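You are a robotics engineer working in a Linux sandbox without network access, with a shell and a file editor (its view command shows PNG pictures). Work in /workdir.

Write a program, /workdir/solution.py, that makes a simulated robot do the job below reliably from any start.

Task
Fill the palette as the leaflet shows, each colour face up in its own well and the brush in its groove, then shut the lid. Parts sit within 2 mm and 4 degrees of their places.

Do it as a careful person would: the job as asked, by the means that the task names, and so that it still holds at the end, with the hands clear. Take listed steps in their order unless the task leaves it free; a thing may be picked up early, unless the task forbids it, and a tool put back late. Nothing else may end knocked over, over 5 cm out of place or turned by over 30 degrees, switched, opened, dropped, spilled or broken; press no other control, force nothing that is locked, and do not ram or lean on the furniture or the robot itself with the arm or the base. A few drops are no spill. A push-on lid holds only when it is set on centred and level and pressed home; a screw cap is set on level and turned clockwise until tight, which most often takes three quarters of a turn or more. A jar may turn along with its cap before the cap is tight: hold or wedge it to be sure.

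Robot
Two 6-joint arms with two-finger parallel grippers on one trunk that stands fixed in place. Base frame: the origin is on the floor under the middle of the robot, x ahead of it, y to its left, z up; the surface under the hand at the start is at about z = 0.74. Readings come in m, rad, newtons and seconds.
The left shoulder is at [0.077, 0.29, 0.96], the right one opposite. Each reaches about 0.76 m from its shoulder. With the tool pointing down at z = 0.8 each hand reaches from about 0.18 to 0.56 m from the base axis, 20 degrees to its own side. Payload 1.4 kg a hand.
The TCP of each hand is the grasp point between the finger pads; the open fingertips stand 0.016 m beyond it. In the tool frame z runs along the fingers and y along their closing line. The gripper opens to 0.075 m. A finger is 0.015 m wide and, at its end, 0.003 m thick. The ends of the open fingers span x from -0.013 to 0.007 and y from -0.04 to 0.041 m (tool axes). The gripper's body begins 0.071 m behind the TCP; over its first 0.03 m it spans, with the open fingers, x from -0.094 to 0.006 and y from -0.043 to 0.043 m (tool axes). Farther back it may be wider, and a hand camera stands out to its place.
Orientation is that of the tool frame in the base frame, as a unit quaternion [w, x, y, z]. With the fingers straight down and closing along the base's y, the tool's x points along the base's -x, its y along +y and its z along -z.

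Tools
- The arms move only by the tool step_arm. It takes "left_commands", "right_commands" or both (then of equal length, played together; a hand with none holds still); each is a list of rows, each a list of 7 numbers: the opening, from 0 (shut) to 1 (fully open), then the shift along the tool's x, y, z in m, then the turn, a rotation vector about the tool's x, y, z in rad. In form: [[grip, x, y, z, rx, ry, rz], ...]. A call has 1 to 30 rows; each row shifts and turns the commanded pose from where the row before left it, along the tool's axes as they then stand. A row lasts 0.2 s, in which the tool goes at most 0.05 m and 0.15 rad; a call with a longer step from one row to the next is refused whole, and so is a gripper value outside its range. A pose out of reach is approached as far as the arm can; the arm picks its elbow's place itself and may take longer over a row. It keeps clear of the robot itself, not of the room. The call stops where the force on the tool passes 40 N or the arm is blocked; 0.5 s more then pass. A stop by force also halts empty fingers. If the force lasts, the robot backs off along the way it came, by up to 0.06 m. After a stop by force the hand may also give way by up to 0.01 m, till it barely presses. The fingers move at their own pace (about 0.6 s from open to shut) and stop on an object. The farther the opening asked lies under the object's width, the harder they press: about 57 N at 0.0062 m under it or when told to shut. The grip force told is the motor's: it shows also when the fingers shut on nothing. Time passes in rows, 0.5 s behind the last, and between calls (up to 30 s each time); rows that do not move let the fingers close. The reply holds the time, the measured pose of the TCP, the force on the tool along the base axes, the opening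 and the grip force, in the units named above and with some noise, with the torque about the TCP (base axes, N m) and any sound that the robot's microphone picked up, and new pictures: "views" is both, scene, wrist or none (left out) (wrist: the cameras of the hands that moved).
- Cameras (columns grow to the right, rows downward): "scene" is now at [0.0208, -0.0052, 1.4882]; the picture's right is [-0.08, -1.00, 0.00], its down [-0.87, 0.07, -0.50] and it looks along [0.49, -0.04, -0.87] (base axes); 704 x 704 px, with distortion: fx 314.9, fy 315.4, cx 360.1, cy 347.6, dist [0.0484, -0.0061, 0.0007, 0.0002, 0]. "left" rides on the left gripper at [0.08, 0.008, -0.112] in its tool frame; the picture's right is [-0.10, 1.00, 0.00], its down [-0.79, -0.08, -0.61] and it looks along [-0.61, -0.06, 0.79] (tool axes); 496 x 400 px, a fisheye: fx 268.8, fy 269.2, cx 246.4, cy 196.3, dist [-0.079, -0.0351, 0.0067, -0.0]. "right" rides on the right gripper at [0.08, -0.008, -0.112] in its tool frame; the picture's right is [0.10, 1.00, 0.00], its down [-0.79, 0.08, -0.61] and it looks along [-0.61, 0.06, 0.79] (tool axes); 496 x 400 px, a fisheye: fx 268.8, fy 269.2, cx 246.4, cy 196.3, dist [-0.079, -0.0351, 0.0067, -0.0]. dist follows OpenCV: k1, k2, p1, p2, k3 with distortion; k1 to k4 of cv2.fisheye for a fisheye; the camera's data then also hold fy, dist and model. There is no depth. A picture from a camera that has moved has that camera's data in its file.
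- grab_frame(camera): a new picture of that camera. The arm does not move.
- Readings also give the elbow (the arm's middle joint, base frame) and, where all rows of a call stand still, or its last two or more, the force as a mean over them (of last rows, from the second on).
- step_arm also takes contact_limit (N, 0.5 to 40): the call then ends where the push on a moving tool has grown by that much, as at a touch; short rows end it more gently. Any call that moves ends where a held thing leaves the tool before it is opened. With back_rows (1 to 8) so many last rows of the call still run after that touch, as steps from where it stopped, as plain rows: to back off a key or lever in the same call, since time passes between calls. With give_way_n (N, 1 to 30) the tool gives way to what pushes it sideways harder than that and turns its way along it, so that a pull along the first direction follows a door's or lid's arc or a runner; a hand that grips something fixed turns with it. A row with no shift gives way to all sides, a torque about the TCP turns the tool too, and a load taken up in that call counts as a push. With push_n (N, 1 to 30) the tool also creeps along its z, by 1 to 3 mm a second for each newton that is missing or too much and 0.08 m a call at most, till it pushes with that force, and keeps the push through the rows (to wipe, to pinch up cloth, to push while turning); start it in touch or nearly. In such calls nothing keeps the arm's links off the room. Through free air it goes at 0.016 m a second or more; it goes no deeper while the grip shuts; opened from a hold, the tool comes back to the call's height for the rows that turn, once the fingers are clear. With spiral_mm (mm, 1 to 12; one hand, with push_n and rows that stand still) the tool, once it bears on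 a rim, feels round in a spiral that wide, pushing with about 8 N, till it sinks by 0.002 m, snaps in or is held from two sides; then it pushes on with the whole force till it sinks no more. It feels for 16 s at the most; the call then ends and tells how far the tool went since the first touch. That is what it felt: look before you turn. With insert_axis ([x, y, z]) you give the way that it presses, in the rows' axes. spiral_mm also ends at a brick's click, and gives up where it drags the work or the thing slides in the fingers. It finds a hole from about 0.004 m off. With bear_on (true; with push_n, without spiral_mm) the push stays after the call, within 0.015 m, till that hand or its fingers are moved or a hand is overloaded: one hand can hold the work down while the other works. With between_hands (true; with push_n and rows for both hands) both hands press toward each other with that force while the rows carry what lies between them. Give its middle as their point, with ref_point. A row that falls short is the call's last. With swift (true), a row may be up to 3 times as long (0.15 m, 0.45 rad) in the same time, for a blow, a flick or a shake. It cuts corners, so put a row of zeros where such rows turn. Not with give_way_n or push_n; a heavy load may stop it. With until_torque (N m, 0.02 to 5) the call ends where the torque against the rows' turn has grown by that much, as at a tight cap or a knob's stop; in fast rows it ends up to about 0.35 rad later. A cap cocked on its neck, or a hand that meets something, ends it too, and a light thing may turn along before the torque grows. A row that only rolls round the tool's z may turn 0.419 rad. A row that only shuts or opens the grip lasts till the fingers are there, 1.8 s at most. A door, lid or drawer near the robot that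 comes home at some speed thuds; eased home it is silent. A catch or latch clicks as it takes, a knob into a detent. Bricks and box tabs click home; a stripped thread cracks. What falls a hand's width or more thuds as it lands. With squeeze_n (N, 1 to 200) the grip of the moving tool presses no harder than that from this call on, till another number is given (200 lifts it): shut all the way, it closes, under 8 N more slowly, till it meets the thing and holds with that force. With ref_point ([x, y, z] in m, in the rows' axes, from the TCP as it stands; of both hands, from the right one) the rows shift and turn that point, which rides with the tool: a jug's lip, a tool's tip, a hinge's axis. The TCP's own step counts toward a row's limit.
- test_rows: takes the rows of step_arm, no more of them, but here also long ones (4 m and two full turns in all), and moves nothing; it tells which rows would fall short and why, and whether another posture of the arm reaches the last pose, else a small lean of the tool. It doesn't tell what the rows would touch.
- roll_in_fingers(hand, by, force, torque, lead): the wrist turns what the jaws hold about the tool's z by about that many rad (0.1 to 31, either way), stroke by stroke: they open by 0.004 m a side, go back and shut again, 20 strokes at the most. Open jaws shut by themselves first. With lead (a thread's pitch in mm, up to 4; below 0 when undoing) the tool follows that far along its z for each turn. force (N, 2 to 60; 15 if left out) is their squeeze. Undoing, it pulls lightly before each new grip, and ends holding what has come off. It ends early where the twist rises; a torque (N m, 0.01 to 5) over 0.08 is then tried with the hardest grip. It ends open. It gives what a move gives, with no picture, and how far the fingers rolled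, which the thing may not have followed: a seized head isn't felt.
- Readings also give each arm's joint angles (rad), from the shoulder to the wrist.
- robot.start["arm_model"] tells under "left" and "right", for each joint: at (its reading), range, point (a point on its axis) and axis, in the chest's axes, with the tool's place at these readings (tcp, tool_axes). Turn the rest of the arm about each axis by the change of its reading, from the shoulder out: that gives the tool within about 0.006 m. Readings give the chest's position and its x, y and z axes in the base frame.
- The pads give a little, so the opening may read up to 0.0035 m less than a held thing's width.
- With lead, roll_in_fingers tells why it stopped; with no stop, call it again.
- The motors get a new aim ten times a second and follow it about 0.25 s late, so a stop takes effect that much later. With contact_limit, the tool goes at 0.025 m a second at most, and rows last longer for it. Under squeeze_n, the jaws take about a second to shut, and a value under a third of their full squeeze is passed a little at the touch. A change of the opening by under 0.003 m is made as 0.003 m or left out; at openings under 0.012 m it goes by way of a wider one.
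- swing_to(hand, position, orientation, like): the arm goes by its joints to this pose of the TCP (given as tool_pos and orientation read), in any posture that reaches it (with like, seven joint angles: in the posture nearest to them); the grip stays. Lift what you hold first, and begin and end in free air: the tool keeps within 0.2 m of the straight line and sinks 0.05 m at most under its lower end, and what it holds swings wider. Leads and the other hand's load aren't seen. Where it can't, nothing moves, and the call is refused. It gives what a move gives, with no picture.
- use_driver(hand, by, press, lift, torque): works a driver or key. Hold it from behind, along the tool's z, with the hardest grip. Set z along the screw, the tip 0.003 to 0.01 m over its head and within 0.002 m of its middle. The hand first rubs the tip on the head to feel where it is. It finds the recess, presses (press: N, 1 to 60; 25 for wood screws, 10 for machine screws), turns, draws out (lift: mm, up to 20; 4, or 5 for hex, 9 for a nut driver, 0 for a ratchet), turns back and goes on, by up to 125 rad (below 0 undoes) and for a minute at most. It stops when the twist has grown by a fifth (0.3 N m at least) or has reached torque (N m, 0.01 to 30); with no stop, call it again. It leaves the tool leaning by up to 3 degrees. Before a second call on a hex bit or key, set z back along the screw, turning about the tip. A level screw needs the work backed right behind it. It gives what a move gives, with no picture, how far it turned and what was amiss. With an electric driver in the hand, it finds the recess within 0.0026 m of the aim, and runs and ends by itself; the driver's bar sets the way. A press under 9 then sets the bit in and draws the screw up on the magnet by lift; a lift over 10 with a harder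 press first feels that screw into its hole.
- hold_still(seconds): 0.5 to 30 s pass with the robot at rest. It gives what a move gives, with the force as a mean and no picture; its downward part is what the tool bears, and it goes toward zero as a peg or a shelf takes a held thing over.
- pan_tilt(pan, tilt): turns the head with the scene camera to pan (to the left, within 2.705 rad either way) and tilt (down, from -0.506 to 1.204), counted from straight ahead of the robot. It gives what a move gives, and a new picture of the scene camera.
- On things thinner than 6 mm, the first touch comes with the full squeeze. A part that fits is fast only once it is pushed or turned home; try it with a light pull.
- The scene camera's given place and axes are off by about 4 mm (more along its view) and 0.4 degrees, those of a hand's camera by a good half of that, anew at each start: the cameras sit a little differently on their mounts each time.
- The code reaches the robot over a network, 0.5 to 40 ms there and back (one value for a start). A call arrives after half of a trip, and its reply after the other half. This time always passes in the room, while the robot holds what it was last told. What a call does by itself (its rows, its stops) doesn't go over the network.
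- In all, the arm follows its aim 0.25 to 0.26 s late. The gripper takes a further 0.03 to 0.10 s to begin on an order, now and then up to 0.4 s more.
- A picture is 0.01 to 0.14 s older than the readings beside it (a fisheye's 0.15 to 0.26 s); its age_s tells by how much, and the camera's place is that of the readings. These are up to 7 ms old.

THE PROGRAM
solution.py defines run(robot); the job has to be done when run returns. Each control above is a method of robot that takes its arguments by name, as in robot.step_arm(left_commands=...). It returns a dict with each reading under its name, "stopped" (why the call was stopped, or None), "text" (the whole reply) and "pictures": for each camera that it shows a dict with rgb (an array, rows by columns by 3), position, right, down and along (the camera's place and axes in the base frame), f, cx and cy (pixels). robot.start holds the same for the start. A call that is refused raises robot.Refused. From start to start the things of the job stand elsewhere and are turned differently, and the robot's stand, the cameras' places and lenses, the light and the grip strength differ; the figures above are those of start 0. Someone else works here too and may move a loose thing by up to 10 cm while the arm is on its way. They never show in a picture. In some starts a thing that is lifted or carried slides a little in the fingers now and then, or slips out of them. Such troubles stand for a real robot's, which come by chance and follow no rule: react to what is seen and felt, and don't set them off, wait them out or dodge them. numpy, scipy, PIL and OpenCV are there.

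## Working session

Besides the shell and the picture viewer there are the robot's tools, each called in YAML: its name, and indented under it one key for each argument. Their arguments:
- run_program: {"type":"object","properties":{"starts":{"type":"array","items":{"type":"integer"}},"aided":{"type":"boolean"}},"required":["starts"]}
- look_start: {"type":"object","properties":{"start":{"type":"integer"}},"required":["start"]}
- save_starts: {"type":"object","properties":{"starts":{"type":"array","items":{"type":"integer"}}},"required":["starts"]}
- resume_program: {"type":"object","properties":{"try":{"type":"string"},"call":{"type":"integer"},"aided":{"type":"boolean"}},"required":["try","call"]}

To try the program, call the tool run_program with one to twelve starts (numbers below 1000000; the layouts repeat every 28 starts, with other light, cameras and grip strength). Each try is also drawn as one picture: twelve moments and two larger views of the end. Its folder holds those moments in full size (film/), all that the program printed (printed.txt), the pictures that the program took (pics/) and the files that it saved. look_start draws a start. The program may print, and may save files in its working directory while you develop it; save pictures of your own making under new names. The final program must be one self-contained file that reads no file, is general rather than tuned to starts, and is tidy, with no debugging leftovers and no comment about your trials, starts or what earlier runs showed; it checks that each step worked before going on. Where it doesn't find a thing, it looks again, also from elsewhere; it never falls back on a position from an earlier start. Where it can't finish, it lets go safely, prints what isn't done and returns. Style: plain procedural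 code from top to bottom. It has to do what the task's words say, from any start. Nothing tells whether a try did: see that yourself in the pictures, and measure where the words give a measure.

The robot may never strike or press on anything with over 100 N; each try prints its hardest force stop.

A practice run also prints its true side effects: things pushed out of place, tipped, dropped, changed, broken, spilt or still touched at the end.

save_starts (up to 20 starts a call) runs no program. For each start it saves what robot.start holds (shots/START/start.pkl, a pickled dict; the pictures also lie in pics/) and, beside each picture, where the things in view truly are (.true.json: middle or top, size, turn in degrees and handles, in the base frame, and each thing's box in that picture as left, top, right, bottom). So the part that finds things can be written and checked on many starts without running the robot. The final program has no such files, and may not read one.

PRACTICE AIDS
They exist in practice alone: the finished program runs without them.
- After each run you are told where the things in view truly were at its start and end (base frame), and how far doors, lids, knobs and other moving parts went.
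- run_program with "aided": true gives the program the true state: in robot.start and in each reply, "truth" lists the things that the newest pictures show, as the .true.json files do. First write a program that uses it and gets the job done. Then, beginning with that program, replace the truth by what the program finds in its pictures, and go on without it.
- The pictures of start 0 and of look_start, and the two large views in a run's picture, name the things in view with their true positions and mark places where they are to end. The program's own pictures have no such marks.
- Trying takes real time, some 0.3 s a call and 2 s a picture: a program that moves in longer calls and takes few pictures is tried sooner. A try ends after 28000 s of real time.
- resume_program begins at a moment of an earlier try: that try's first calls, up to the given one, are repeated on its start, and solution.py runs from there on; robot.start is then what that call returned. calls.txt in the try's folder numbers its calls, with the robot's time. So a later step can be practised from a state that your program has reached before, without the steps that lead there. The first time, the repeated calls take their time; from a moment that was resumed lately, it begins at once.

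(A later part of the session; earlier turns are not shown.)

```bash
cd /workdir; cat src/f_job.py
```

```text
# ---------------------------------------------------------------- taking and placing

def grasp_pose(hand, part, grasp, seen, on_case):
    """The tool's pose for taking the part, square to what it lies on."""
    normal = hand.case.pose[:3, 2] if on_case else seen[:3, 2] if tilt_of(seen) < 0.13 else UP
    if part.shape is BRUSH:
        normal = unit(UP - seen[:3, 0] * seen[2, 0])
    sideways = unit(np.cross(normal, seen[:3, 0]))
    position = seen[:3, 3]
    if on_case:
        too_low = part.shape.bite + 0.0005 - carry(inverse(hand.case.pose), position)[2]
        position = position + normal * (too_low if part.shape is BRUSH else max(too_low, 0))
    return frame(position, np.c_[np.cross(sideways, normal), sideways, normal]) @ grasp.tool


def take(job, hand, part, grasp):
    """Pick the part up; tells whether the hand now holds it."""
    on_case = part.loose
    opening = grasp.width + (0.008 if on_case else 0.012)
    pose = best_taking(job, hand, part, grasp)[1]
    part.failed.append(pose @ grasp.tool)
    above = stand_off(hand, job.case, pose @ grasp.tool, opening, 0.045)
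    if not travel(job, hand, job.case, above, grip=opening, look=True):
        return False
    if on_case and not see_case(job, hand, search=True):
        return False
    if on_case and part.shape is not BRUSH:
        check_seat(job, hand, part)
    seen = None if part.placed else see_part(job, hand, part, pose)
    if seen is None:
        part.missed.append(pose)
        return False
    part.missed = []
    say("skew", six(inverse(pose) @ seen), "aim", aim_of(hand, above).round(2))  #DEV
    case = hand.case if on_case else SimpleNamespace(
        pose=shifted(job.case.pose, seen[:3, 3] - pose[:3, 3]), lid=job.case.lid)
    if not np.isfinite(awkwardness(hand, case, grasp_pose(hand, part, grasp, seen, on_case)[None], opening)[0]):
        say("pick infeasible")  #DEV
        return False
    seen = come_round(job, hand, part, grasp, seen, on_case)
    if seen is not None:
        relax(job, hand, 0.7)
        move(job, hand, grip=0, rest=7, squeeze_n=SQUEEZE, look=True)
        hand.held, hand.grasp = part, SimpleNamespace(**{**vars(grasp), "tool": inverse(seen) @ hand.reading})
        if abs(hand.opening - grasp.width) > 0.004 or not see_held(hand):
            say("BAD GRIP", hand.opening)  #DEV
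            hand.held = None
            move(job, hand, grip=opening, rest=3)
        else:
            part.loose = False
            say("shut", hand.opening, six(grasp.tool @ inverse(hand.grasp.tool)), "range %.1f" % hand.dev_range)  #DEV
    back_off(job, hand, case)
    return still_held(hand)


def feel_face(job, hand, part, grasp, seen):
    """Touch the ground beside the pan, which tells its height better than the camera does.

    Gives a point on its face and its normal, or None. A finger that stops high may stand
    on a tray's rim, so the jaws are then narrowed for a second, firmer touch.
    """
    pose = grasp_pose(hand, part, grasp, seen, False)
    normal = seen[:3, 2] if tilt_of(seen) < 0.13 else UP
    for again in (False, True):
        if again:
            relax(job, hand, 1.0)
            if settle(job, hand, shifted(pose, 0.007 * UP), (0.001, 0.002), in_air=True):
                return None
            move(job, hand, grip=grasp.width + 0.005, rest=3)
        beside = pose[:3, 3] - hand.reading[:3, 3]
        if not touch_down(job, hand, beside * [0.7, 0.7, 1] - 0.005 * UP, 0.02, stalls=1 + again):
            say("NO TOUCH")  #DEV
            return None
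        face = lowest_tip(hand, normal) + normal * (part.shape.height + 0.0004)
        if (face - seen[:3, 3]) @ normal < (0.0065 if again else 0.003):
            return face, normal
        say("STOPPED HIGH %.1f" % ((face - seen[:3, 3]) @ normal * 1000), hand.force, (strain_of(hand) * 1000).round(1))  #DEV
    return None


def come_round(job, hand, part, grasp, seen, on_case):
    """Bring the open fingers round the part; gives its pose, or None if that fails."""
    def goal():
        return grasp_pose(hand, part, grasp, seen, on_case)

    def look_again(point=None, normal=None):
        move(job, hand, look=True)
        now = track_part(hand, part, seen, loose_slack(part.shape))
        if now is None or part.shape is BRUSH:
            return now
        if on_case:
            return pose_on_case(hand, part, now) if see_case(job, hand) else None
        return now if point is None else on_ray(hand.view, now, point, normal)

    if settle(job, hand, shifted(goal(), 0.011 * UP), (0.002, 0.002), in_air=True):
        return None
    seen = look_again()
    if seen is not None and part.shape is not BRUSH and not on_case:
        face = feel_face(job, hand, part, grasp, seen)
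        if face is None:
            return None
        dev_before = seen  #DEV
        seen = look_again(*face)
        say("touch", None if seen is None else six(inverse(dev_before) @ seen), "F", hand.force[2], "cmd", ((hand.command - hand.reading)[:3, 3] * 1000).round(1))  #DEV
        relax(job, hand, 1.0)
    for _ in range(3):
        if seen is None or settle(job, hand, goal(), (0.0012, 0.0009)):
            return None
        seen = look_again(seen[:3, 3])
        if seen is not None:
            miss = (carry(hand.reading, TIP) - carry(goal(), TIP)) @ seen[:3, :3]
            say("round", (miss * 1000).round(1), SETTLE[-2:])  #DEV
            if np.hypot(*miss[:2]) < 0.002 and abs(miss[2]) < 0.0013:
                return seen
    return None


def still_held(hand):
    if hand.held and hand.opening < hand.grasp.width - 0.004:
        say("SLIPPED OUT", hand.held.name, hand.reading[:3, 3].round(3))  #DEV
        hand.held = None
    return hand.held is not None


def let_go(job, hand, case):
    relax(job, hand)
    move(job, hand, grip=hand.grasp.width + 0.005, rest=3)
    hand.held = None
    back_off(job, hand, case, look=True)


def set_down(job, hand):
    """Leave the held part on bare table, to be taken afresh."""
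    part = hand.held
    for _ in range(2):
        pose = plan_set_down(job, hand)
        say("set down at", aim_of(hand, pose).round(2))  #DEV
        if travel(job, hand, job.case, shifted(pose, CARRY_HEIGHT * UP)) or not still_held(hand):
            break
        back_off(job, hand, job.case)
    if still_held(hand):
        touch_down(job, hand, (0.012 - CARRY_HEIGHT) * UP, 0.06)
        part.pose, part.failed = hand.reading @ inverse(hand.grasp.tool), []
        part.set_downs += 1
        let_go(job, hand, job.case)


def approach_well(job, hand):
    """Carry the part to a look at the case from near its well; gives its angle there, or None."""
    part, angle = hand.held, None
    for _ in range(4):
        cost, best = best_entry(hand, hand.case, part, hand.grasp, angle)
        if not np.isfinite(cost):
            say("entry infeasible")  #DEV
            return None
        if angle is not None and abs(wrap(best - angle)) < 0.2:
            return best
        angle = best
        pose = hand.case.pose @ laid_on_rim(part, angle) @ hand.grasp.tool
        above = stand_off(hand, hand.case, pose, hand.opening, CARRY_HEIGHT - 0.004)
        arrived = travel(job, hand, hand.case, above, watch=True, look=True)
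        if not still_held(hand) or (arrived and not see_held(hand)):
            return None
        if not (arrived and case_is_near(job, hand)):
            angle = None
            if not survey(job):
                return None
        else:  #DEV
            say("case skew", six(inverse(job.case.pose) @ hand.case.pose), "%.2f" % hand.dev_share, "aim", aim_of(hand, above).round(2), "cost %.1f" % cost)  #DEV
    return None


def ways_home(hand, angle):
    """Along which ways, in the case's frame, a finger and then the shut tips are to push the held part home.

    A way that is not needed is zero.
    """
    part = hand.held
    forward, left, _ = turn(UP * (angle + hand.grasp.turn)).T
    sideways = left * np.copysign(part.shape is not BRUSH, left[1])
    if part.shape is ROUND:
        return sideways, np.zeros(3)
    return sideways, min(forward, -forward,
                         key=lambda way: plan_push(hand, hand.case, part, way, part.shape.aside)[0] - way[1])


def dev_off(hand, angle):  #DEV
    tip = carry(inverse(hand.case.pose), lowest_tip(hand, hand.case.pose[:3, 2]))[2]  #DEV
    return six(inverse(hand.case.pose @ laid_on_rim(hand.held, 0)) @ hand.reading @ inverse(hand.grasp.tool) @ flat_frame(0, 0, 0, -angle)) + " tip %.1f range %.1f share %.2f room %.0f" % (tip * 1000, hand.dev_range, hand.dev_share, 1000 * lid_room(hand.case, hand.reading[None], hull_points(hand.opening))[0])  #DEV
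def lay_on_rim(job, hand, angle, offset):
    """Lower the held part onto its well's rim, so far off its middle; tells whether that worked."""
    def goal(gap):
        return hand.case.pose @ laid_on_rim(hand.held, angle, offset + gap * UP) @ hand.grasp.tool

    for gap, slack in [(0.01, (0.002, 0.002))] + [(0.004, (0.001, 0.0015))] * 3:
        if settle(job, hand, goal(gap), slack, in_air=True):
            return False
        move(job, hand, look=True)
        if not (see_held(hand) and see_case(job, hand)):
            return False
        if gap < 0.005 and np.linalg.norm(carry(goal(gap), TIP)[:2] - carry(hand.reading, TIP)[:2]) < 0.0015:
            break
    return not settle(job, hand, goal(0.001), (0.001, 0.001), tries=6)


def lower_fingers(job, hand, pose, opening):
    """Bring the fingers down to this pose in the case's frame, looking on the way; tells whether they got there."""
    above = stand_off(hand, hand.case, hand.case.pose @ pose, opening, CARRY_HEIGHT)
    if not (travel(job, hand, hand.case, above, watch=True, grip=opening, look=True) and case_is_near(job, hand)):
        return False
    for rise in (0.014, 0.008):
        before = hand.case.pose
        if settle(job, hand, shifted(before @ pose, rise * UP), (0.002, 0.002), in_air=True):
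            return False
        move(job, hand, look=True)
        if not (see_case(job, hand) and close_to(hand.case.pose, before, 0.008, 0.05)):
            return False
    return not settle(job, hand, hand.case.pose @ pose, (0.002, 0.001), tries=6)


def push_home(job, hand, part, way, short):
    """Push a part that lies so short of its well along way with the shut fingertips."""
    cost, pose = plan_push(hand, hand.case, part, way, short)
    say("push", part.name, way.round(1), "%.1f cost %.1f" % (short * 1000, cost), aim_of(hand, hand.case.pose @ pose).round(2), "askew %.0f" % np.degrees(wrap(yaw_of(pose @ frame(axes=POINTING_DOWN)) - np.arctan2(way[1], way[0]))))  #DEV
    if not np.isfinite(cost):
        return
    park_other(job, hand)
    if lower_fingers(job, hand, shifted(pose, -(short + part.shape.aside) * way), 0):
        sweep(job, hand, shifted(pose, 0.005 * way), way)
        move(job, hand, look=True)  #DEV
        say("pushed", " ".join(hand.dev_seq), dev_truth(part))  #DEV
    back_off(job, hand, hand.case)


def work_in(job, hand, part, way, short):
    """Push a part that lies so short of its well till it is seen to be seated.

    A pan is looked at from where the hand now stands.
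    """
    lookout, opening = inverse(hand.case.pose) @ hand.command, hand.grip
    for _ in range(4):
        if way.any():
            push_home(job, hand, part, way, short)
            if part.shape is not BRUSH:
                travel(job, hand, hand.case, hand.case.pose @ lookout, grip=opening, look=True)
        off = check_seat(job, hand, part)
        if not needs_push(part, off):
            return
        way, short = way_to_seat(part, off)


def rework_brush(job, part):
    """Look again at a brush that lies on the case, and push it home if it is nearly there."""
    off = check_seat(job, None, part)
    if needs_push(part, off):
        way, short = way_to_seat(part, off)
        hand = min(job.hands, key=lambda hand: plan_push(hand, hand.case, part, way, short)[0])
        work_in(job, hand, part, way, short)


def insert(job, hand):
    """Put the held part into its well.

    The arm cannot hit a well that is so tight. So the part is laid on the rim, a little aside,
    and pushed across: it tips into the well, whose wall then guides it home.
    """
    part = hand.held
    for _ in range(3):
        angle = approach_well(job, hand)
        if angle is None:
            return
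        sideways, lengthways = ways_home(hand, angle)
        aside = part.shape.aside
        if part.shape is BRUSH:  # A leaning hand sees it end on, and judges its place along the groove badly.
            aside += 0.016 * np.sin(hand.grasp.lean) ** 2
        if lay_on_rim(job, hand, angle, -aside * (sideways + lengthways)):
            say("laid", sideways.round(1), lengthways.round(1), dev_off(hand, angle), SETTLE[-3:])  #DEV
            move(job, hand, grip=hand.grasp.width + 0.005, rest=3)
            hand.held, part.pose, part.loose = None, job.case.pose @ seat_of(part), True
            move(job, hand, look=True)  #DEV
            say("released", dev_truth(part))  #DEV
            if sideways.any():
                end = laid_on_rim(part, angle, 0.005 * sideways - aside * lengthways) @ hand.grasp.tool
                sweep(job, hand, end, sideways)
                move(job, hand, look=True)  #DEV
                say("swept", " ".join(hand.dev_seq), dev_truth(part))  #DEV
            back_off(job, hand, hand.case, look=True)
            work_in(job, hand, part, lengthways, aside)
            return
        back_off(job, hand, hand.case)
        if not still_held(hand):
            return


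def pull_case(job, pull):
    """Pinch a wall of the case and draw it so far over the table."""
    cost, pinch, hand = min(((*plan_case_pull(job, hand, pull), hand) for hand in job.hands), key=lambda plan: plan[0])
    say("PULL", hand.name, cost, six(pinch))  #DEV
    if not np.isfinite(cost):
        return
    if lower_fingers(job, hand, pinch, WALL_OPENING):
        move(job, hand, grip=0, rest=7, squeeze_n=SQUEEZE)
        start = hand.reading
        say("pinched", hand.opening)  #DEV
        for _ in range(30 if hand.opening > 0.003 else 0):
            job.pulled = True
            gone = hand.reading[:3, 3] - start[:3, 3]
            say("  ", (gone * 1000).round(1), (strain_of(hand) * 1000).round(), hand.opening, hand.force)  #DEV
            if gone @ unit(pull) > np.linalg.norm(pull) or hand.opening < 0.003:
                break
            step = 0.004 * unit(pull) - np.clip(0.5 * (gone[2] - 0.001), -0.002, 0.002) * UP
            if move(job, hand, [shifted(hand.command, step)]):
                break
        relax(job, hand, 0.8)
        move(job, hand, grip=WALL_OPENING, rest=3)
        note_case(job, shifted(job.case.pose, (hand.reading - start)[:3, 3] * [1, 1, 0]))
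    back_off(job, hand, hand.case)


def bring_within_reach(job):
    """Pull the case a little if a step is hard as things stand now; tells whether that was tried."""
    for tries in range(3):
        pull = None if job.in_reach is job.case else choose_pull(job, parts_beside_case(job))
        if pull is None:
            job.in_reach = job.case
            return tries > 0
        pull_case(job, pull)
        survey(job)
    return True


def transfer(job, part, search):
    """One go at bringing the part into its well, or at least to a better place for that."""
    found = survey(job, part)
    if bring_within_reach(job):
        found = survey(job, part)
    if search or not found:
        found = note_place(job, part, find_part_from_hands(job, part)) or found
    if found and part.shape is BRUSH and part.loose:
        rework_brush(job, part)
        found = not part.placed and survey(job, part)
    plan = plan_transfer(job, part) if found else None
    if plan is None:
        say("no plan")  #DEV
        return
    hand, grasp, stop_over = plan
    say("==", part.name, hand.name, "turn %.1f" % grasp.turn, "lean %.0f" % np.degrees(np.arccos(-grasp.tool[2, 2])), "stop" * int(stop_over), job.dev_costs)  #DEV
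    if take(job, hand, part, grasp) and not stop_over:
        insert(job, hand)
    if still_held(hand):
        set_down(job, hand)


# ---------------------------------------------------------------- the lid

def lower_lid(job, hand, aims):
    """Lead the lid most of the way down from behind; tells whether the hand has gone that way."""
    case = job.case
    behind = shifted(aim_poses(aims[0])[0], 0.025 * case.pose[:3, 1])
    if not travel(job, hand, case, stand_off(hand, case, behind, 0, 0.05), grip=0):
        return False
    job.scene = head_view(job.robot.grab_frame(camera="scene")["pictures"]["scene"])
    dev_scene(job.scene)  #DEV
    now = find_case_from_head(job)
    if now is not None and not close_to(now, case.pose, 0.015, 0.1):
        return False
    hand.heard = ""
    move(job, hand, [behind], pace=0.008)
    move(job, hand, aim_poses(aims[:-2]), pace=0.008)
    return True


def press_lid(job, hand):
    """Press the lowered lid near its front edge; tells whether its catch has clicked."""
    def tip_on_case():
        return carry(inverse(hand.case.pose) @ hand.reading, TIP)

    down = SimpleNamespace(pose=job.case.pose, lid=0.0)
    presses = np.array([[*carry(down.pose, [x, -0.045, 0.025]), aim_of(hand, hand.command)[3], lean, 0]
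                        for x in np.arange(-0.06, 0.061, 0.02) for lean in np.radians(np.arange(0, 41, 5))])
    costs = awkwardness(hand, down, aim_poses(presses), 0)
    costs += 20 * abs(carry(inverse(down.pose), presses[:, :3])[:, 0])
    move(job, hand, aim_poses(presses[costs.argmin()]), pace=0.01, look=True)
    seen = see_case(job, hand, search=True)  # It shows through its lid.
    say("over lid", seen, "%.2f" % hand.dev_share, (tip_on_case() * 1000).round(1))  #DEV
    forward = np.clip(tip_on_case()[1] + 0.048, -0.015, 0.015) if seen else 0.0
    touch_down(job, hand, -forward * down.pose[:3, 1], 0.03)
    missed_lid = seen and tip_on_case()[2] < LID_THICKNESS
    say("on lid?", not missed_lid, (tip_on_case() * 1000).round(1), hand.heard, hand.force)  #DEV
    for _ in range(0 if missed_lid else 30):
        if "click" in hand.heard or move(job, hand, [shifted(hand.command, -0.004 * UP)], rest=2):
            break
    say("pressed", hand.force, hand.heard)  #DEV
    back_off(job, hand, down)
    if "click" in hand.heard:
        job.case = down
    return job.case is down


def shut_lid(job):
    """Shut the lid, in another way after two failed goes; tells whether its catch has clicked."""
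    for go in range(6):
        plans = lid_pushes(job, job.case, LID_BEARINGS) if survey(job) else []
        if plans:
            _, aims, hand = plans[go // 2 % len(plans)]
            say("lid", hand.name, "%.1f" % _, aims[0].round(2), (carry(inverse(job.case.pose), aims[-1, :3]) * 1000).round())  #DEV
            if lower_lid(job, hand, aims) and press_lid(job, hand):
                return True
    return False


# ---------------------------------------------------------------- the job

def fill(job):
    """Bring the parts into their wells in the leaflet's order; tells whether all are in."""
    for part in job.parts:
        for go in range(MOST_TRIES):
            if not part.placed:
                transfer(job, part, search=go % 5 == 4)
                dev_save()  #DEV
        if not part.placed:
            return False
    return True


def run(robot):
    parts = [SimpleNamespace(name=name, shape=shape, well=well, colour=colour, pose=None,
                             placed=False, loose=False, failed=[], missed=[], lookouts=[], set_downs=0)
             for name, (shape, well, colour) in LEAFLET.items()]
    hands = [new_hand(robot.start, "left", 1), new_hand(robot.start, "right", -1)]
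    job = SimpleNamespace(robot=robot, hands=hands, parts=parts, scene=None,
                          case=None, case_score=0, in_reach=None, pulled=False)
    if not survey(job):
        print("Nothing is done: the palette was not found.")
        return
    for hand in hands:
        calibrate(job, hand)
    filled = fill(job)
    if filled and survey(job):
        for part in parts:
            if well_is_empty(job, part):
                say("NOT IN WELL?", part.name)  #DEV
                part.placed, part.loose = False, True
        filled = fill(job)
    shut = filled and shut_lid(job)
    for hand in hands:
        park(job, hand)
    survey(job)  #DEV
    dev_save()  #DEV
    if not shut:
        print("Not done:", ", ".join([part.name for part in parts if not part.placed] + ["shutting the lid"]))
```

```bash
cd /workdir; cat src/e_look.py
```

```text
# ---------------------------------------------------------------- looking

def find_case_from_head(job):
    """The case's pose in the head camera's newest picture, or None."""
    searches = [((0.45, 0, TABLE_Z + CASE_HEIGHT), (0.25, 0.4), np.radians(np.arange(0, 360, 5)))]
    if job.case:
        searches.insert(0, (job.case.pose[:3, 3], (0.012, 0.012), [yaw_of(job.case.pose)]))
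    for search in searches:
        score, pose = spot_case(job.scene, job.parts, *search)
        say("head case %.2f" % score) if score < 0.75 else None  #DEV
        if score > (0.55 if search is searches[-1] else job.case_score - 0.1):
            job.case_score = score
            pose = fit_case(job.scene, job.parts, pose, (3, 2, 1.5))[0]
            return flat_frame(*pose[:2, 3], TABLE_Z + CASE_HEIGHT, yaw_of(pose))
    return None


def doubt_of(job, case, part, missed=()):
    """How much a match for the part is doubted at each place.

    Parts that are in must not be taken for it, nor the case's blank corners for the cream pan,
    and a place is doubted more for each close look that has missed the part there.
    """
    decoys = [(*other.well, 0.014) for other in job.parts if other.placed]
    decoys += [(x, -0.041, 0.018) for x in (-0.094, 0.094) if part.name == "cream"]
    places = [(*carry(case.pose, [x, y, 0])[:2], radius, 1.0) for x, y, radius in decoys]
    places += [(*pose[:2, 3], 0.025, 0.1) for pose in missed]
    return lambda x, y: sum(weight * (np.hypot(x - a, y - b) < radius) for a, b, radius, weight in places)


def well_is_empty(job, part):
    """Whether the head camera's newest picture shows the dark floor of the part's well."""
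    line = np.outer(np.linspace(-0.5, 0.5, 9), [part.shape.well[0], 0, 0])
    colours = sample(job.scene.rgb, project(job.scene, carry(job.case.pose @ seat_of(part), line))[None])
    return np.median(colours.max(-1)) < (0.35 + max(part.colour)) / 2


def find_part_from_head(job, part):
    """The part's pose in the head camera's newest picture, or None."""
    level, doubt = TABLE_Z + part.shape.lying, doubt_of(job, job.case, part, part.missed)
    if part.loose and not well_is_empty(job, part):
        seat = job.case.pose @ seat_of(part)
        score, pose = spot_part(job.scene, part, seat[:3, 3], (0.015, 0.015), ALL_YAWS, doubt)
        say("head at well", part.name, "%.2f" % score)  #DEV
        return pose if score > 0.5 else seat
    score, pose = spot_part(job.scene, part, (0.43, 0, level), (0.25, 0.6), ALL_YAWS, doubt)
    if part.pose is not None:
        near_score, near_pose = spot_part(job.scene, part, (*part.pose[:2, 3], level), (0.03, 0.03), ALL_YAWS, doubt)
        if near_score + 0.25 > score:
            score, pose = near_score + 0.1, near_pose
    say("head", part.name, "%.2f" % score, None if pose is None else pose[:2, 3].round(3))  #DEV
    return pose if score > 0.35 else None


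def parts_beside_case(job):
    """Copies of the parts that the head camera's newest picture shows near enough to the case to be crowded by it."""
    seen = [SimpleNamespace(**{**vars(part), "pose": find_part_from_head(job, part), "failed": []})
            for part in job.parts if not (part.placed or part.loose)]
    return [part for part in seen if part.pose is not None and 0 < off_case(job.case, part.pose[:3, 3]) < 0.14]


def find_part_from_hands(job, part):
    """The part's pose as the hand cameras show it from several places over the table, or None."""
    best_score, best = 0.45, None
    for hand in job.hands:
        for x, y, yaw, lean in ((0.33, 0.42, 0.3, 0.1), (0.45, 0.38, 0.0, 0.5), (0.47, 0.16, -0.3, 0.5),
                                (0.44, 0.02, -0.6, 0.5), (0.3, 0.1, -0.6, 0.1)):
            lookout = aim_poses([x, y * hand.side, OVER_THE_LID, yaw * hand.side, lean, 0])[0]
            if travel(job, hand, job.case, lookout, grip=FULL_OPENING, look=True):
                see_case(job, hand, search=True)
                below = (max(x, 0.38), y * hand.side, TABLE_Z + part.shape.lying)
                doubt = doubt_of(job, hand.case, part, part.missed)
                score, pose = spot_part(hand.view, part, below, (0.17, 0.17), ALL_YAWS, doubt)
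                say("search", hand.name, "%.2f" % score, None if pose is None else pose[:2, 3].round(3))  #DEV
                if score > best_score and track_part(hand, part, pose, loose_slack(part.shape), 0.65) is not None:
                    best_score, best = score, pose
            else: say("search: not reached", hand.name, x, y)  #DEV
        hand.case = job.case
        park(job, hand)
    return best


def note_case(job, pose):
    """Take it that the case stands at pose, for both hands too."""
    job.case = SimpleNamespace(pose=pose, lid=LID_OPEN)
    for hand in job.hands:
        hand.case = job.case


def note_place(job, part, pose):
    """Take it that the part lies at pose, if that is given; tells whether it is."""
    if pose is None:
        return False
    if part.failed and not close_to(pose, part.pose, 0.02, np.inf):
        part.failed, job.in_reach = [], None
    part.pose = pose
    part.loose = off_case(job.case, pose[:3, 3]) < 0
    return True


def survey(job, part=None):
    """Park the hands and find the case, and the part if one is named, with the head camera."""
    for hand in job.hands:
        park(job, hand)
    for pan, tilt in ((0.0, 1.0), (0.35, 0.9), (-0.35, 0.9), (0.0, 1.2)):
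        job.scene = head_view(job.robot.pan_tilt(pan=pan, tilt=tilt)["pictures"]["scene"])
        dev_scene(job.scene)  #DEV
        pose = find_case_from_head(job)
        if pose is None:
            continue
        if not job.case or not close_to(pose, job.case.pose, 0.008, 0.06):
            say("case at", pose[:2, 3].round(3), np.degrees(yaw_of(pose)).round())  #DEV
            note_case(job, pose)
        if part is None or note_place(job, part, find_part_from_head(job, part)):
            return True
    return False


def close_to(pose, other, distance, angle, period=2 * np.pi):
    return (np.linalg.norm(pose[:2, 3] - other[:2, 3]) < distance
            and abs(wrap(yaw_of(pose) - yaw_of(other), period)) < angle)


def calibrate(job, hand):
    """Measure the hand camera's white and its true place on the gripper.

    The brightest of several pictures shows the dark fingers against a light ground.
    """
    brightest = 0
    for index, (y, yaw) in enumerate(((0.05, -0.6), (0.25, -0.9), (0.12, 0.1), (0.36, 0.6), (-0.03, -1.1))):
        pose = aim_poses([0.29, y * hand.side, 0.9, yaw * hand.side, 0.05, 0])[0]
        if not travel(job, hand, job.case, pose, grip=FULL_OPENING, look=True):
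            continue
        if np.isscalar(brightest):
            hand.white = table_white(hand.view).astype(np.float32)
        view = hand_view(hand, hand.view.picture)
        view.rgb = brightest = np.maximum(brightest, view.rgb)
        mount, share = fit_mount(view)
        say("mount", hand.name, six(inverse(hand.given_mount) @ mount), "%.2f" % share)  #DEV
        if share > 0.7:
            hand.mount = mount
        if share > 0.9 and index >= 2:
            break
    park(job, hand)


def on_ray(view, seen, point, normal=None):
    """The pose slid along the camera's ray into a plane through point.

    A pan's bearing is seen much better than its distance. Without a normal the distance is kept.
    """
    eye = view.camera[:3, 3]
    ray = seen[:3, 3] - eye
    normal = ray if normal is None else normal
    return frame(eye + ray * ((point - eye) @ normal) / (ray @ normal), seen[:3, :3])


def track_part(hand, part, guess, slack, least=0.55):
    """The part's pose in the hand's newest picture, where it is near guess; else None."""
    fits = [fit_part(hand.view, part, guess, NARROW, slack),
            fit_part(hand.view, part, guess, NARROW, slack, by_colour=False),
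            fit_part(hand.view, part, guess, WIDE, slack)]
    dev_pick = np.argmax([share - doubt for (_, share), doubt in zip(fits, (0, 0.15, 0.1))])  #DEV
    pose, share = fits[np.argmax([share - doubt for (_, share), doubt in zip(fits, (0, 0.15, 0.1))])]
    dev_note("part", pose=pose, name=part.name, share=share)  #DEV
    say("FIT", part.name, dev_pick, np.round([s for _, s in fits], 2)) if share < 0.7 or dev_pick else None  #DEV
    return pose if share > least else None


def see_part(job, hand, part, guess):
    """Search the hand's newest picture for the part; gives its pose, turned like guess, or None."""
    yaws = yaw_of(guess) + np.radians(np.arange(-20, 21, 5))
    score, pose = spot_part(hand.view, part, guess[:3, 3], (0.045, 0.045), yaws, doubt_of(job, hand.case, part))
    say("spot", part.name, "%.2f" % score)  #DEV
    if score < 0.35:
        return None
    if part.shape is ROUND:
        pose = flat_frame(*pose[:3, 3], yaw_of(guess))
    return track_part(hand, part, pose, loose_slack(part.shape))


def see_held(hand):
    """Check that the part is still in the jaws, and see in the newest picture how it sits there."""
    part, grasp, view = hand.held, hand.grasp, hand.view
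    if hand.opening < grasp.width - 0.004:
        return False
    grasp.tool = between_jaws(grasp, grasp.tool)
    before = view.tool @ inverse(grasp.tool)
    seen = track_part(hand, part, before, held_slack(part, grasp))
    if seen is not None:
        hand.dev_range = (np.linalg.norm(seen[:3, 3] - view.camera[:3, 3]) - np.linalg.norm(before[:3, 3] - view.camera[:3, 3])) * 1000  #DEV
        grasp.tool = between_jaws(grasp, inverse(on_ray(view, seen, before[:3, 3])) @ view.tool)
    return seen is not None or part.name == "cream"  # In the gripper's shadow its outline may not show.


def free_of_held(hand):
    """What of the hand's newest picture is hidden neither by the gripper nor by the part that it holds."""
    view, free = hand.view, hand.view.free.copy()
    if hand.held:
        blank_out(free, view, carry(view.tool @ inverse(hand.grasp.tool), body_points(hand.held.shape)), 2)
    return free


def search_case(job, view, guess, free):
    """The case's rough pose near guess in a hand's picture, or None.

    Seen aslant from afar, the case is much distorted by the error in the hand's tilt,
    so other tilts are tried if the match is poor.
    """
    eye = view.camera[:3, 3]
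    level_axis = unit(np.cross(UP, guess[:3, 3] - eye))
    yaws = yaw_of(guess) + np.radians(np.arange(-8, 9, 4))
    best_score, best = 0.45, None
    for tilt in (0.0, -0.06, 0.06, -0.12, 0.12):
        camera = frame(eye, turn(tilt * level_axis) @ view.camera[:3, :3])
        tilted = SimpleNamespace(**{**vars(view), "camera": camera})
        score, pose = spot_case(tilted, job.parts, guess[:3, 3], (0.07, 0.07), yaws, free)
        say("spot case %.2f tilt %.2f" % (score, tilt)) if score < 0.7 or tilt else None  #DEV
        score -= 0.1 * bool(tilt)
        if score > best_score:
            best_score, best = score, view.camera @ inverse(camera) @ pose
        if best_score > 0.6:
            break
    return best


def see_case(job, hand, search=False):
    """Bring the hand's idea of the case's pose up to date from its newest picture."""
    view, pose, free = hand.view, hand.case.pose, free_of_held(hand)
    if search:
        pose = search_case(job, view, pose, free)
        if pose is None:
            return False
    pose, share = fit_case(view, job.parts, pose, WIDE if search else NARROW, free)
    if share < 0.93:
        pose, share = max((pose, share), fit_case(view, job.parts, pose, WIDE, free), key=lambda fit: fit[1])
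    dev_note("case", pose=pose, share=share, placed=[p.name for p in job.parts if p.placed])  #DEV
    hand.dev_share = share  #DEV
    found_again = search and close_to(pose, hand.case.pose, 0.006, 0.05)
    if share < (0.55 if found_again else 0.67):
        say("case share %.2f" % share)  #DEV
        return not search and see_case(job, hand, search=True)
    hand.case = SimpleNamespace(pose=pose, lid=hand.case.lid)
    return True


def case_has_moved(job, hand):
    """Whether the hand's newest picture clearly shows the case at a new place, which is then noted."""
    def spot(distance, degrees):
        yaws = yaw_of(job.case.pose) + np.radians(np.arange(-degrees, degrees + 1, 6))
        return spot_case(hand.view, job.parts, job.case.pose[:3, 3], (distance, distance), yaws, free_of_held(hand))

    score, pose = spot(0.13, 30)
    moved = score > max(0.5, spot(0.03, 12)[0] + 0.2)
    say("watch %.2f %.2f" % (score, spot(0.03, 12)[0]), *(["MOVED", pose[:2, 3].round(3), np.degrees(yaw_of(pose)).round()] if moved else []))  #DEV
    if moved:
        note_case(job, pose)
    return moved


def case_is_near(job, hand):
    """Whether the hand's newest picture shows the case about where the head camera last saw it."""
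    if see_case(job, hand, search=True) and close_to(hand.case.pose, job.case.pose, 0.04, 0.2):
        return True
    case_has_moved(job, hand)
    return False


def pose_on_case(hand, part, seen, sunk=True):
    """The pose of a pan that lies on the case: on its face, tipped into a well or, if it may be, sunk in one."""
    case = hand.case.pose

    def at_height(height):
        return on_ray(hand.view, seen, carry(case, height * UP), case[:3, 2])

    low = inverse(case) @ at_height(part.shape.seated)
    if tilt_of(low) < LEVEL:
        in_a_well = min(np.linalg.norm(low[:2, 3] - well) for _, well, _ in LEAFLET.values()) < CENTRED
        return at_height(part.shape.seated if sunk and in_a_well else part.shape.height)
    low_edge = -(outline(part.shape, part.shape.half)[0] @ low[2, :3]).min()
    return at_height(min(part.shape.seated + low_edge, part.shape.height))


def pan_off_seat(hand, part):
    """The pan's pose relative to its seat as the hand's newest picture shows it, or None."""
    seat = hand.case.pose @ seat_of(part)
    fits = [fit_part(hand.view, part, seat, reaches, loose_slack(part.shape, 0.2))
            for reaches in (NARROW[1:], NARROW, WIDE)]
    seen, share = max(fits, key=lambda fit: fit[1])
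    dev_note("part", pose=seen, name=part.name, share=share)  #DEV
    free = inverse(seat) @ seen
    off = inverse(seat) @ on_ray(hand.view, seen, seat[:3, 3], seat[:3, 2])
    say("seated?", part.name, "%.2f" % share, six(free), "pinned", (off[:2, 3] * 1000).round(2), dev_truth(part))  #DEV
    if share < 0.7:
        return None
    if tilt_of(off) < LEVEL and np.hypot(*off[:2, 3]) < CENTRED and free[2, 3] < 0.004:
        return off
    return inverse(seat) @ pose_on_case(hand, part, seen, sunk=False)


def brush_lies_in(view, seat, part):
    """Whether the view shows the handle in its groove, and nothing of the brush against the face round that."""
    def ratios(points, beside):
        """The points' colours over those of their neighbours, where both are in sight."""
        pixels = np.array([project(view, carry(seat, points + shift)) for shift in (0, beside)])
        rgb = sample(view.rgb, pixels)[:, (sample(view.free, pixels) > 0.99).all(0)] + 0.02
        return rgb[0] / rgb[1]

    eye = carry(inverse(seat), view.camera[:3, 3])
    hidden = BRUSH.face[1] * np.hypot(*eye[1:]) / eye[2]
    ring, outward = outline(BRUSH, (BRUSH.well[0] + 0.003, hidden + 0.001), 0.001)
    darkening = 1 - ratios(ring, 0.007 * outward).min(1)
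    handle = ratios(box_points(np.arange(-0.04, 0.041, 0.002), [-0.002], [0]), np.array([0, 0.018, 0]))
    if len(darkening) < len(ring) / 2 or len(handle) < 15:
        return False
    handle_shows = np.median(handle @ colour_signal(part)) > 0.07 or np.median(handle) > 0.55
    return handle_shows and np.convolve(darkening, np.ones(7) / 7).max() < 0.33


def brush_off_seat(job, part):
    """The brush's pose relative to its seat, or None.

    It is seen from the front, where an end that rests on the rim stands out as if turned.
    """
    _, pose, hand = min(((*plan_front_view(hand, part), hand) for hand in job.hands), key=lambda plan: plan[0])
    part.lookouts.append(carry(inverse(hand.case.pose @ seat_of(part)) @ pose, hand.mount[:3, 3]))
    say("lookout", hand.name, "%.1f" % _, (part.lookouts[-1] * 1000).round())  #DEV
    park_other(job, hand)
    if not (travel(job, hand, hand.case, pose, look=True) and case_is_near(job, hand)):
        return None
    view, seat = hand.view, hand.case.pose @ seat_of(part)
    say("lies in?", brush_lies_in(view, seat, part), dev_truth(part))  #DEV
    if brush_lies_in(view, seat, part):
        return np.eye(4)

    def back_and_ends(pose):
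        back, _, *ends = part_edges(view, part, pose, view.free)
        return [back, *ends]

    seen, share = fit_pose(view, seat, back_and_ends, WIDE, (0.02, 0.02, 1e-5, 1e-4, 1e-4, 0.3))
    dev_note("part", pose=seen, name=part.name, share=share)  #DEV
    say("seated? brush %.2f" % share, six(inverse(seat) @ seen), "eye", (carry(inverse(seat), view.camera[:3, 3]) * 1000).round(), "%.2f" % hand.dev_share, dev_truth(part))  #DEV
    return inverse(seat) @ seen if share > 0.7 else None


def is_seated(part, off):
    if part.shape is BRUSH:
        handle = np.outer([-1, 1], [part.shape.face[0], 0, 0])
        moved = (carry(off, handle) - handle)[:, :2]
        return abs(moved).max() < 0.003 and moved[:, 1].max() < 0.0017
    return tilt_of(off) < LEVEL and np.hypot(*off[:2, 3]) < CENTRED and off[2, 3] < 0.001


def way_to_seat(part, off):
    """Along which way in the case's frame the part is best pushed, and how short it is of its seat."""
    way = unit((off[:3, 2] if tilt_of(off) > LEVEL else -off[:3, 3]) * [1, 1, 0])
    if part.shape is BRUSH:  # The end that rests on the rim seems to lie nearer the hinge.
        way = np.eye(3)[0] * np.copysign(1, -off[0, 3] - BRUSH.face[0] * yaw_of(off))
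    elif part.shape is OBLONG:
        axis = abs(way).argmax()
        way = np.eye(3)[axis] * np.copysign(1, way[axis])
    return way, max(-off[:3, 3] @ way, ROUND.aside)


def needs_push(part, off):
    """Whether a look has shown the part beside its seat, but near enough to be pushed there."""
    return not part.placed and off is not None and np.linalg.norm(off[:2, 3]) < 0.015


def check_seat(job, hand, part):
    """See whether a part that lies on the case sits in its well; gives its pose relative to its seat, or None.

    A pan is judged by the hand's newest picture.
    """
    if part.shape is BRUSH:
        off = brush_off_seat(job, part)
    else:
        off = pan_off_seat(hand, part) if see_case(job, hand) else None
    if off is not None:
        part.lookouts = []
        if is_seated(part, off):
            part.placed, part.loose = True, False
    return off
```

```bash
cd /workdir; cat src/a_head.py; cat src/z_dev.py; cat dev/resume_brush.py
```

```text
"""Fill the make-up palette as its leaflet shows, then shut the lid.

The head camera finds the things roughly. Each grasp and each insertion is then
steered by the hand's own camera, by fitting the known outlines of the parts and
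of the wells to its picture, because the arm's readings are too far off for it.
"""
from types import SimpleNamespace

import cv2
import numpy as np
from scipy.sparse.csgraph import dijkstra
from scipy.spatial.transform import Rotation

# ---------------------------------------------------------------- the things

TABLE_Z = 0.74
CASE_HALF = np.array([0.116, 0.060])
CASE_HEIGHT = 0.011
HINGE_Y = 0.063
LID_LENGTH = 0.126
LID_THICKNESS = 0.008
LID_OPEN = np.radians(108)

# Half lengths of a part, of its coloured face and of its well. A part's frame lies in
# the middle of its face, that of the brush on its axis, so high over its underside.
# It looks the same at all its turns, and can be taken across at all its grip_turns.
# It is laid down so far aside of its well, and pushed from there.
ROUND = SimpleNamespace(half=(0.016, 0.016), face=(0.0153, 0.0153), well=(0.0164, 0.0164),
                        height=0.0075, seated=0.002, lying=0.0115, bite=0.004, aside=0.004,
                        turns=np.radians(np.arange(0, 360, 10)), grip_turns=(0,))
OBLONG = SimpleNamespace(half=(0.024, 0.015), face=(0.0233, 0.0143), well=(0.0245, 0.0155),
                         height=0.0075, seated=0.002, lying=0.0115, bite=0.004, aside=0.004,
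                         turns=np.radians([0, 180]), grip_turns=(0, np.pi / 2))
BRUSH = SimpleNamespace(half=(0.070, 0.005), face=(0.045, 0.005), well=(0.0714, 0.006),
                        height=0.005, seated=0.0, lying=0.016, bite=0.003, aside=0.007,
                        turns=np.radians([0, 180]), grip_turns=(0,))

# What the leaflet shows, in its order. Places are in the case's frame: on its top face,
# with x toward the oblong wells and y toward the hinge. Colours are relative to the table's.
LEAFLET = {
    "purple": (ROUND, (0.029, 0.036), (0.67, 0.38, 0.85)),
    "red": (ROUND, (-0.011, 0.036), (1.01, 0.26, 0.31)),
    "orange": (ROUND, (-0.051, 0.036), (1.18, 0.76, 0.55)),
    "pink": (ROUND, (-0.091, 0.036), (1.19, 0.77, 0.89)),
    "brown": (ROUND, (0.029, -0.004), (0.64, 0.40, 0.26)),
    "blue": (ROUND, (-0.011, -0.004), (0.32, 0.46, 0.94)),
    "teal": (ROUND, (-0.051, -0.004), (0.24, 0.78, 0.84)),
    "green": (ROUND, (-0.091, -0.004), (0.68, 0.90, 0.53)),
    "yellow": (OBLONG, (0.083, -0.004), (1.25, 1.03, 0.53)),
    "cream": (OBLONG, (0.083, 0.036), (1.30, 1.22, 1.12)),
    "brush": (BRUSH, (0.0, -0.041), (1.19, 0.77, 0.89)),
}
CASE_COLOUR = (1.10, 1.02, 1.08)
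WELL_COLOUR = (0.25, 0.24, 0.25)

# ---------------------------------------------------------------- the hand

FULL_OPENING = 0.075
TIP_FRONT, TIP_BACK, TIP_END = 0.007, -0.0036, 0.0142
TIP = np.array([0.005, 0.0, 0.0162])
WRIST = np.array([-0.0435, 0.0, -0.167])
SHOULDER_OFFSET, UPPER_ARM, FOREARM, WRIST_LINK = 0.02, 0.264, 0.2524, 0.0737
WRIST_BEND_LIMIT, WRIST_TURN_LIMIT = 1.775, 2.059
TRUNK_FRONT, TRUNK_TOP = 0.166, 1.0
POINTING_DOWN = np.diag([-1.0, 1.0, -1.0])
UP = np.array([0.0, 0.0, 1.0])
MOST_LEAN = np.radians(47)
STOP_OVER_COST = 2.0
HARD_COST, HOPELESS_COST = 11.0, 40.0
CASE_PULLS = [-0.04 * np.array([np.cos(angle), np.sin(angle), 0]) for angle in np.radians([0, -25, 25, -50, 50])]
WALL_OPENING = 0.022
CARRY_HEIGHT = 0.036
PUSH_HEIGHT = 0.0035
LEVEL, CENTRED = 0.09, 0.0022
OVER_THE_LID = 0.915
LID_BEARINGS = (0.018, 0.028, 0.04)
SQUEEZE = 40
MOST_TRIES = 20
AIM_SCALE = np.array([1, 1, 1, 0.12, 0.15, 0.15])
ALL_YAWS = np.radians(np.arange(0, 180, 7.5))

# How far, in pixels, the rounds of a fit look for edges.
NARROW = (5, 3, 1.5, 1.5)
WIDE = (12, 8, 5, 3, 1.5, 1.5)


# ---------------------------------------------------------------- geometry

def turn(vector):
    return cv2.Rodrigues(np.asarray(vector, float))[0]


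def frame(position=(0, 0, 0), axes=None):
    pose = np.eye(4)
    pose[:3, 3] = position
    if axes is not None:
        pose[:3, :3] = axes
    return pose


def flat_frame(x, y, z, yaw=0.0):
    return frame((x, y, z), turn(UP * yaw))


def inverse(pose):
    return frame(-pose[:3, :3].T @ pose[:3, 3], pose[:3, :3].T)


def carry(pose, points):
    return np.asarray(points) @ pose[:3, :3].T + pose[:3, 3]


def shifted(pose, shift):
    return frame(shift) @ pose


def yaw_of(pose):
    return np.arctan2(pose[1, 0], pose[0, 0])


def tilt_of(pose):
    return np.arccos(np.clip(pose[2, 2], -1, 1))


def wrap(angle, period=2 * np.pi):
    return (angle + period / 2) % period - period / 2


def unit(vectors):
    return vectors / (np.linalg.norm(vectors, axis=-1, keepdims=True) + 1e-12)


def box_points(xs, ys, zs):
    return np.array(np.meshgrid(xs, ys, zs), float).reshape(3, -1).T


def outline(shape, half, spacing=0.003):
    """Points on a circle or rectangle round the origin, and their outward normals."""
    if shape is ROUND:
        angles = np.linspace(0, 2 * np.pi, int(2 * np.pi * half[0] / spacing), endpoint=False)
        normals = np.c_[np.cos(angles), np.sin(angles), 0 * angles]
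        return normals * half[0], normals
    points, normals = [], []
    for axis in (0, 1):
        reach = half[1 - axis] - 0.002
        for sign in (-1, 1):
            for along in np.linspace(-reach, reach, int(2 * reach / spacing) + 2):
                points.append(np.eye(3)[axis] * sign * half[axis] + np.eye(3)[1 - axis] * along)
                normals.append(np.eye(3)[axis] * sign)
    return np.array(points), np.array(normals)


def covers(shape, half, x, y):
    if shape is ROUND:
        return np.hypot(x, y) <= half[0]
    return (abs(x) <= half[0]) & (abs(y) <= half[1])


def off_case(case, points):
    """How far points lie outside the case's outline."""
    return (abs(carry(inverse(case.pose), points)[..., :2]) - CASE_HALF).max(-1)


def seat_of(part):
    """Where the part belongs, in the case's frame."""
    return flat_frame(*part.well, part.shape.seated)


import pickle, time, os  #DEV
DEVLOG = []  #DEV
def dev_call(hand, reply, options):  #DEV
    DEVLOG.append(dict(kind="call", hand=hand.name, t=reply["time_s"], cmd=hand.command, read=hand.reading, F=hand.force, op=hand.opening, stopped=reply["stopped"], options=options, text=reply["text"], truth=reply.get("truth")))  #DEV
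    if reply["stopped"] or "heard" in reply["text"] or "sound" in reply["text"]: say("   !", reply["time_s"], hand.name, reply["stopped"], [l for l in reply["text"].split("\n") if "sound" in l or "heard" in l])  #DEV
DEVN = [0]  #DEV
def dev_view(hand):  #DEV
    DEVN[0] += 1  #DEV
    p = dict(hand.view.picture); p["rgb"] = cv2.imencode(".png", p["rgb"])[1]  #DEV
    DEVLOG.append(dict(kind="view", n=DEVN[0], hand=hand.name, picture=p, op=hand.opening, mount=hand.mount, given_mount=hand.given_mount, reading=hand.reading, white=hand.white))  #DEV
def dev_note(kind, **k):  #DEV
    DEVLOG.append(dict(kind=kind, n=DEVN[0], **k))  #DEV
def dev_save():  #DEV
    pickle.dump(DEVLOG, open("log.pkl", "wb"))  #DEV
def six(pose):  #DEV
    return "[%.2f %.2f %.2f | %.1f %.1f %.1f]" % (*pose[:3, 3] * 1000, *np.degrees(Rotation.from_matrix(pose[:3, :3]).as_rotvec()))  #DEV
def say(*a):  #DEV
    with open("dev.txt", "a") as f: print("#%d" % DEVN[0], *a, file=f)  #DEV
SETTLE = []  #DEV
def dev_scene(view):  #DEV
    DEVN[0] += 1  #DEV
    p = dict(view.picture); p["rgb"] = cv2.imencode(".png", p["rgb"])[1]  #DEV
    DEVLOG.append(dict(kind="view", n=DEVN[0], hand="scene", picture=p))  #DEV
def dev_truth(part):  #DEV
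    t = [e["truth"] for e in DEVLOG if e["kind"] == "call"][-1]  #DEV
    if not t: return ""  #DEV
    t = t["things"] if isinstance(t, dict) else t  #DEV
    c = [x for x in t if x["name"] == "palette case"]  #DEV
    if not c: return "?"  #DEV
    C = flat_frame(*c[0]["centre"][:2], 0.751, np.radians(c[0]["yaw"]))  #DEV
    o = [(carry(inverse(C @ flat_frame(*part.well, 0)), x["centre"]) * 1000, x.get("tilt")) for x in t if x["name"].endswith((" pan", "d brush"))]  #DEV
    d, tilt = min(o, key=lambda x: np.linalg.norm(x[0]))  #DEV
    return "TRUTH %s tilt %s" % (d.round(0), tilt)  #DEV
_run = run  #DEV
def run(robot):  #DEV
    try: _run(robot)  #DEV
    finally: dev_save()  #DEV
def run(robot):
    start = dict(robot.start); start["pictures"] = {n: robot.grab_frame(camera=n)["pictures"][n] for n in ("left", "right")}
    parts = [SimpleNamespace(name=name, shape=shape, well=well, colour=colour, pose=None,
                             placed=name != "brush", loose=name == "brush", failed=[], missed=[], lookouts=[], set_downs=0)
             for name, (shape, well, colour) in LEAFLET.items()]
    hands = [new_hand(start, "left", 1), new_hand(start, "right", -1)]
    job = SimpleNamespace(robot=robot, hands=hands, parts=parts, scene=None, case=None, case_score=0, in_reach=None, pulled=True)
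    survey(job)
    for hand in hands:
        calibrate(job, hand)
    print(fill(job), shut_lid(job))
    for hand in hands:
        park(job, hand)
    dev_save()
```

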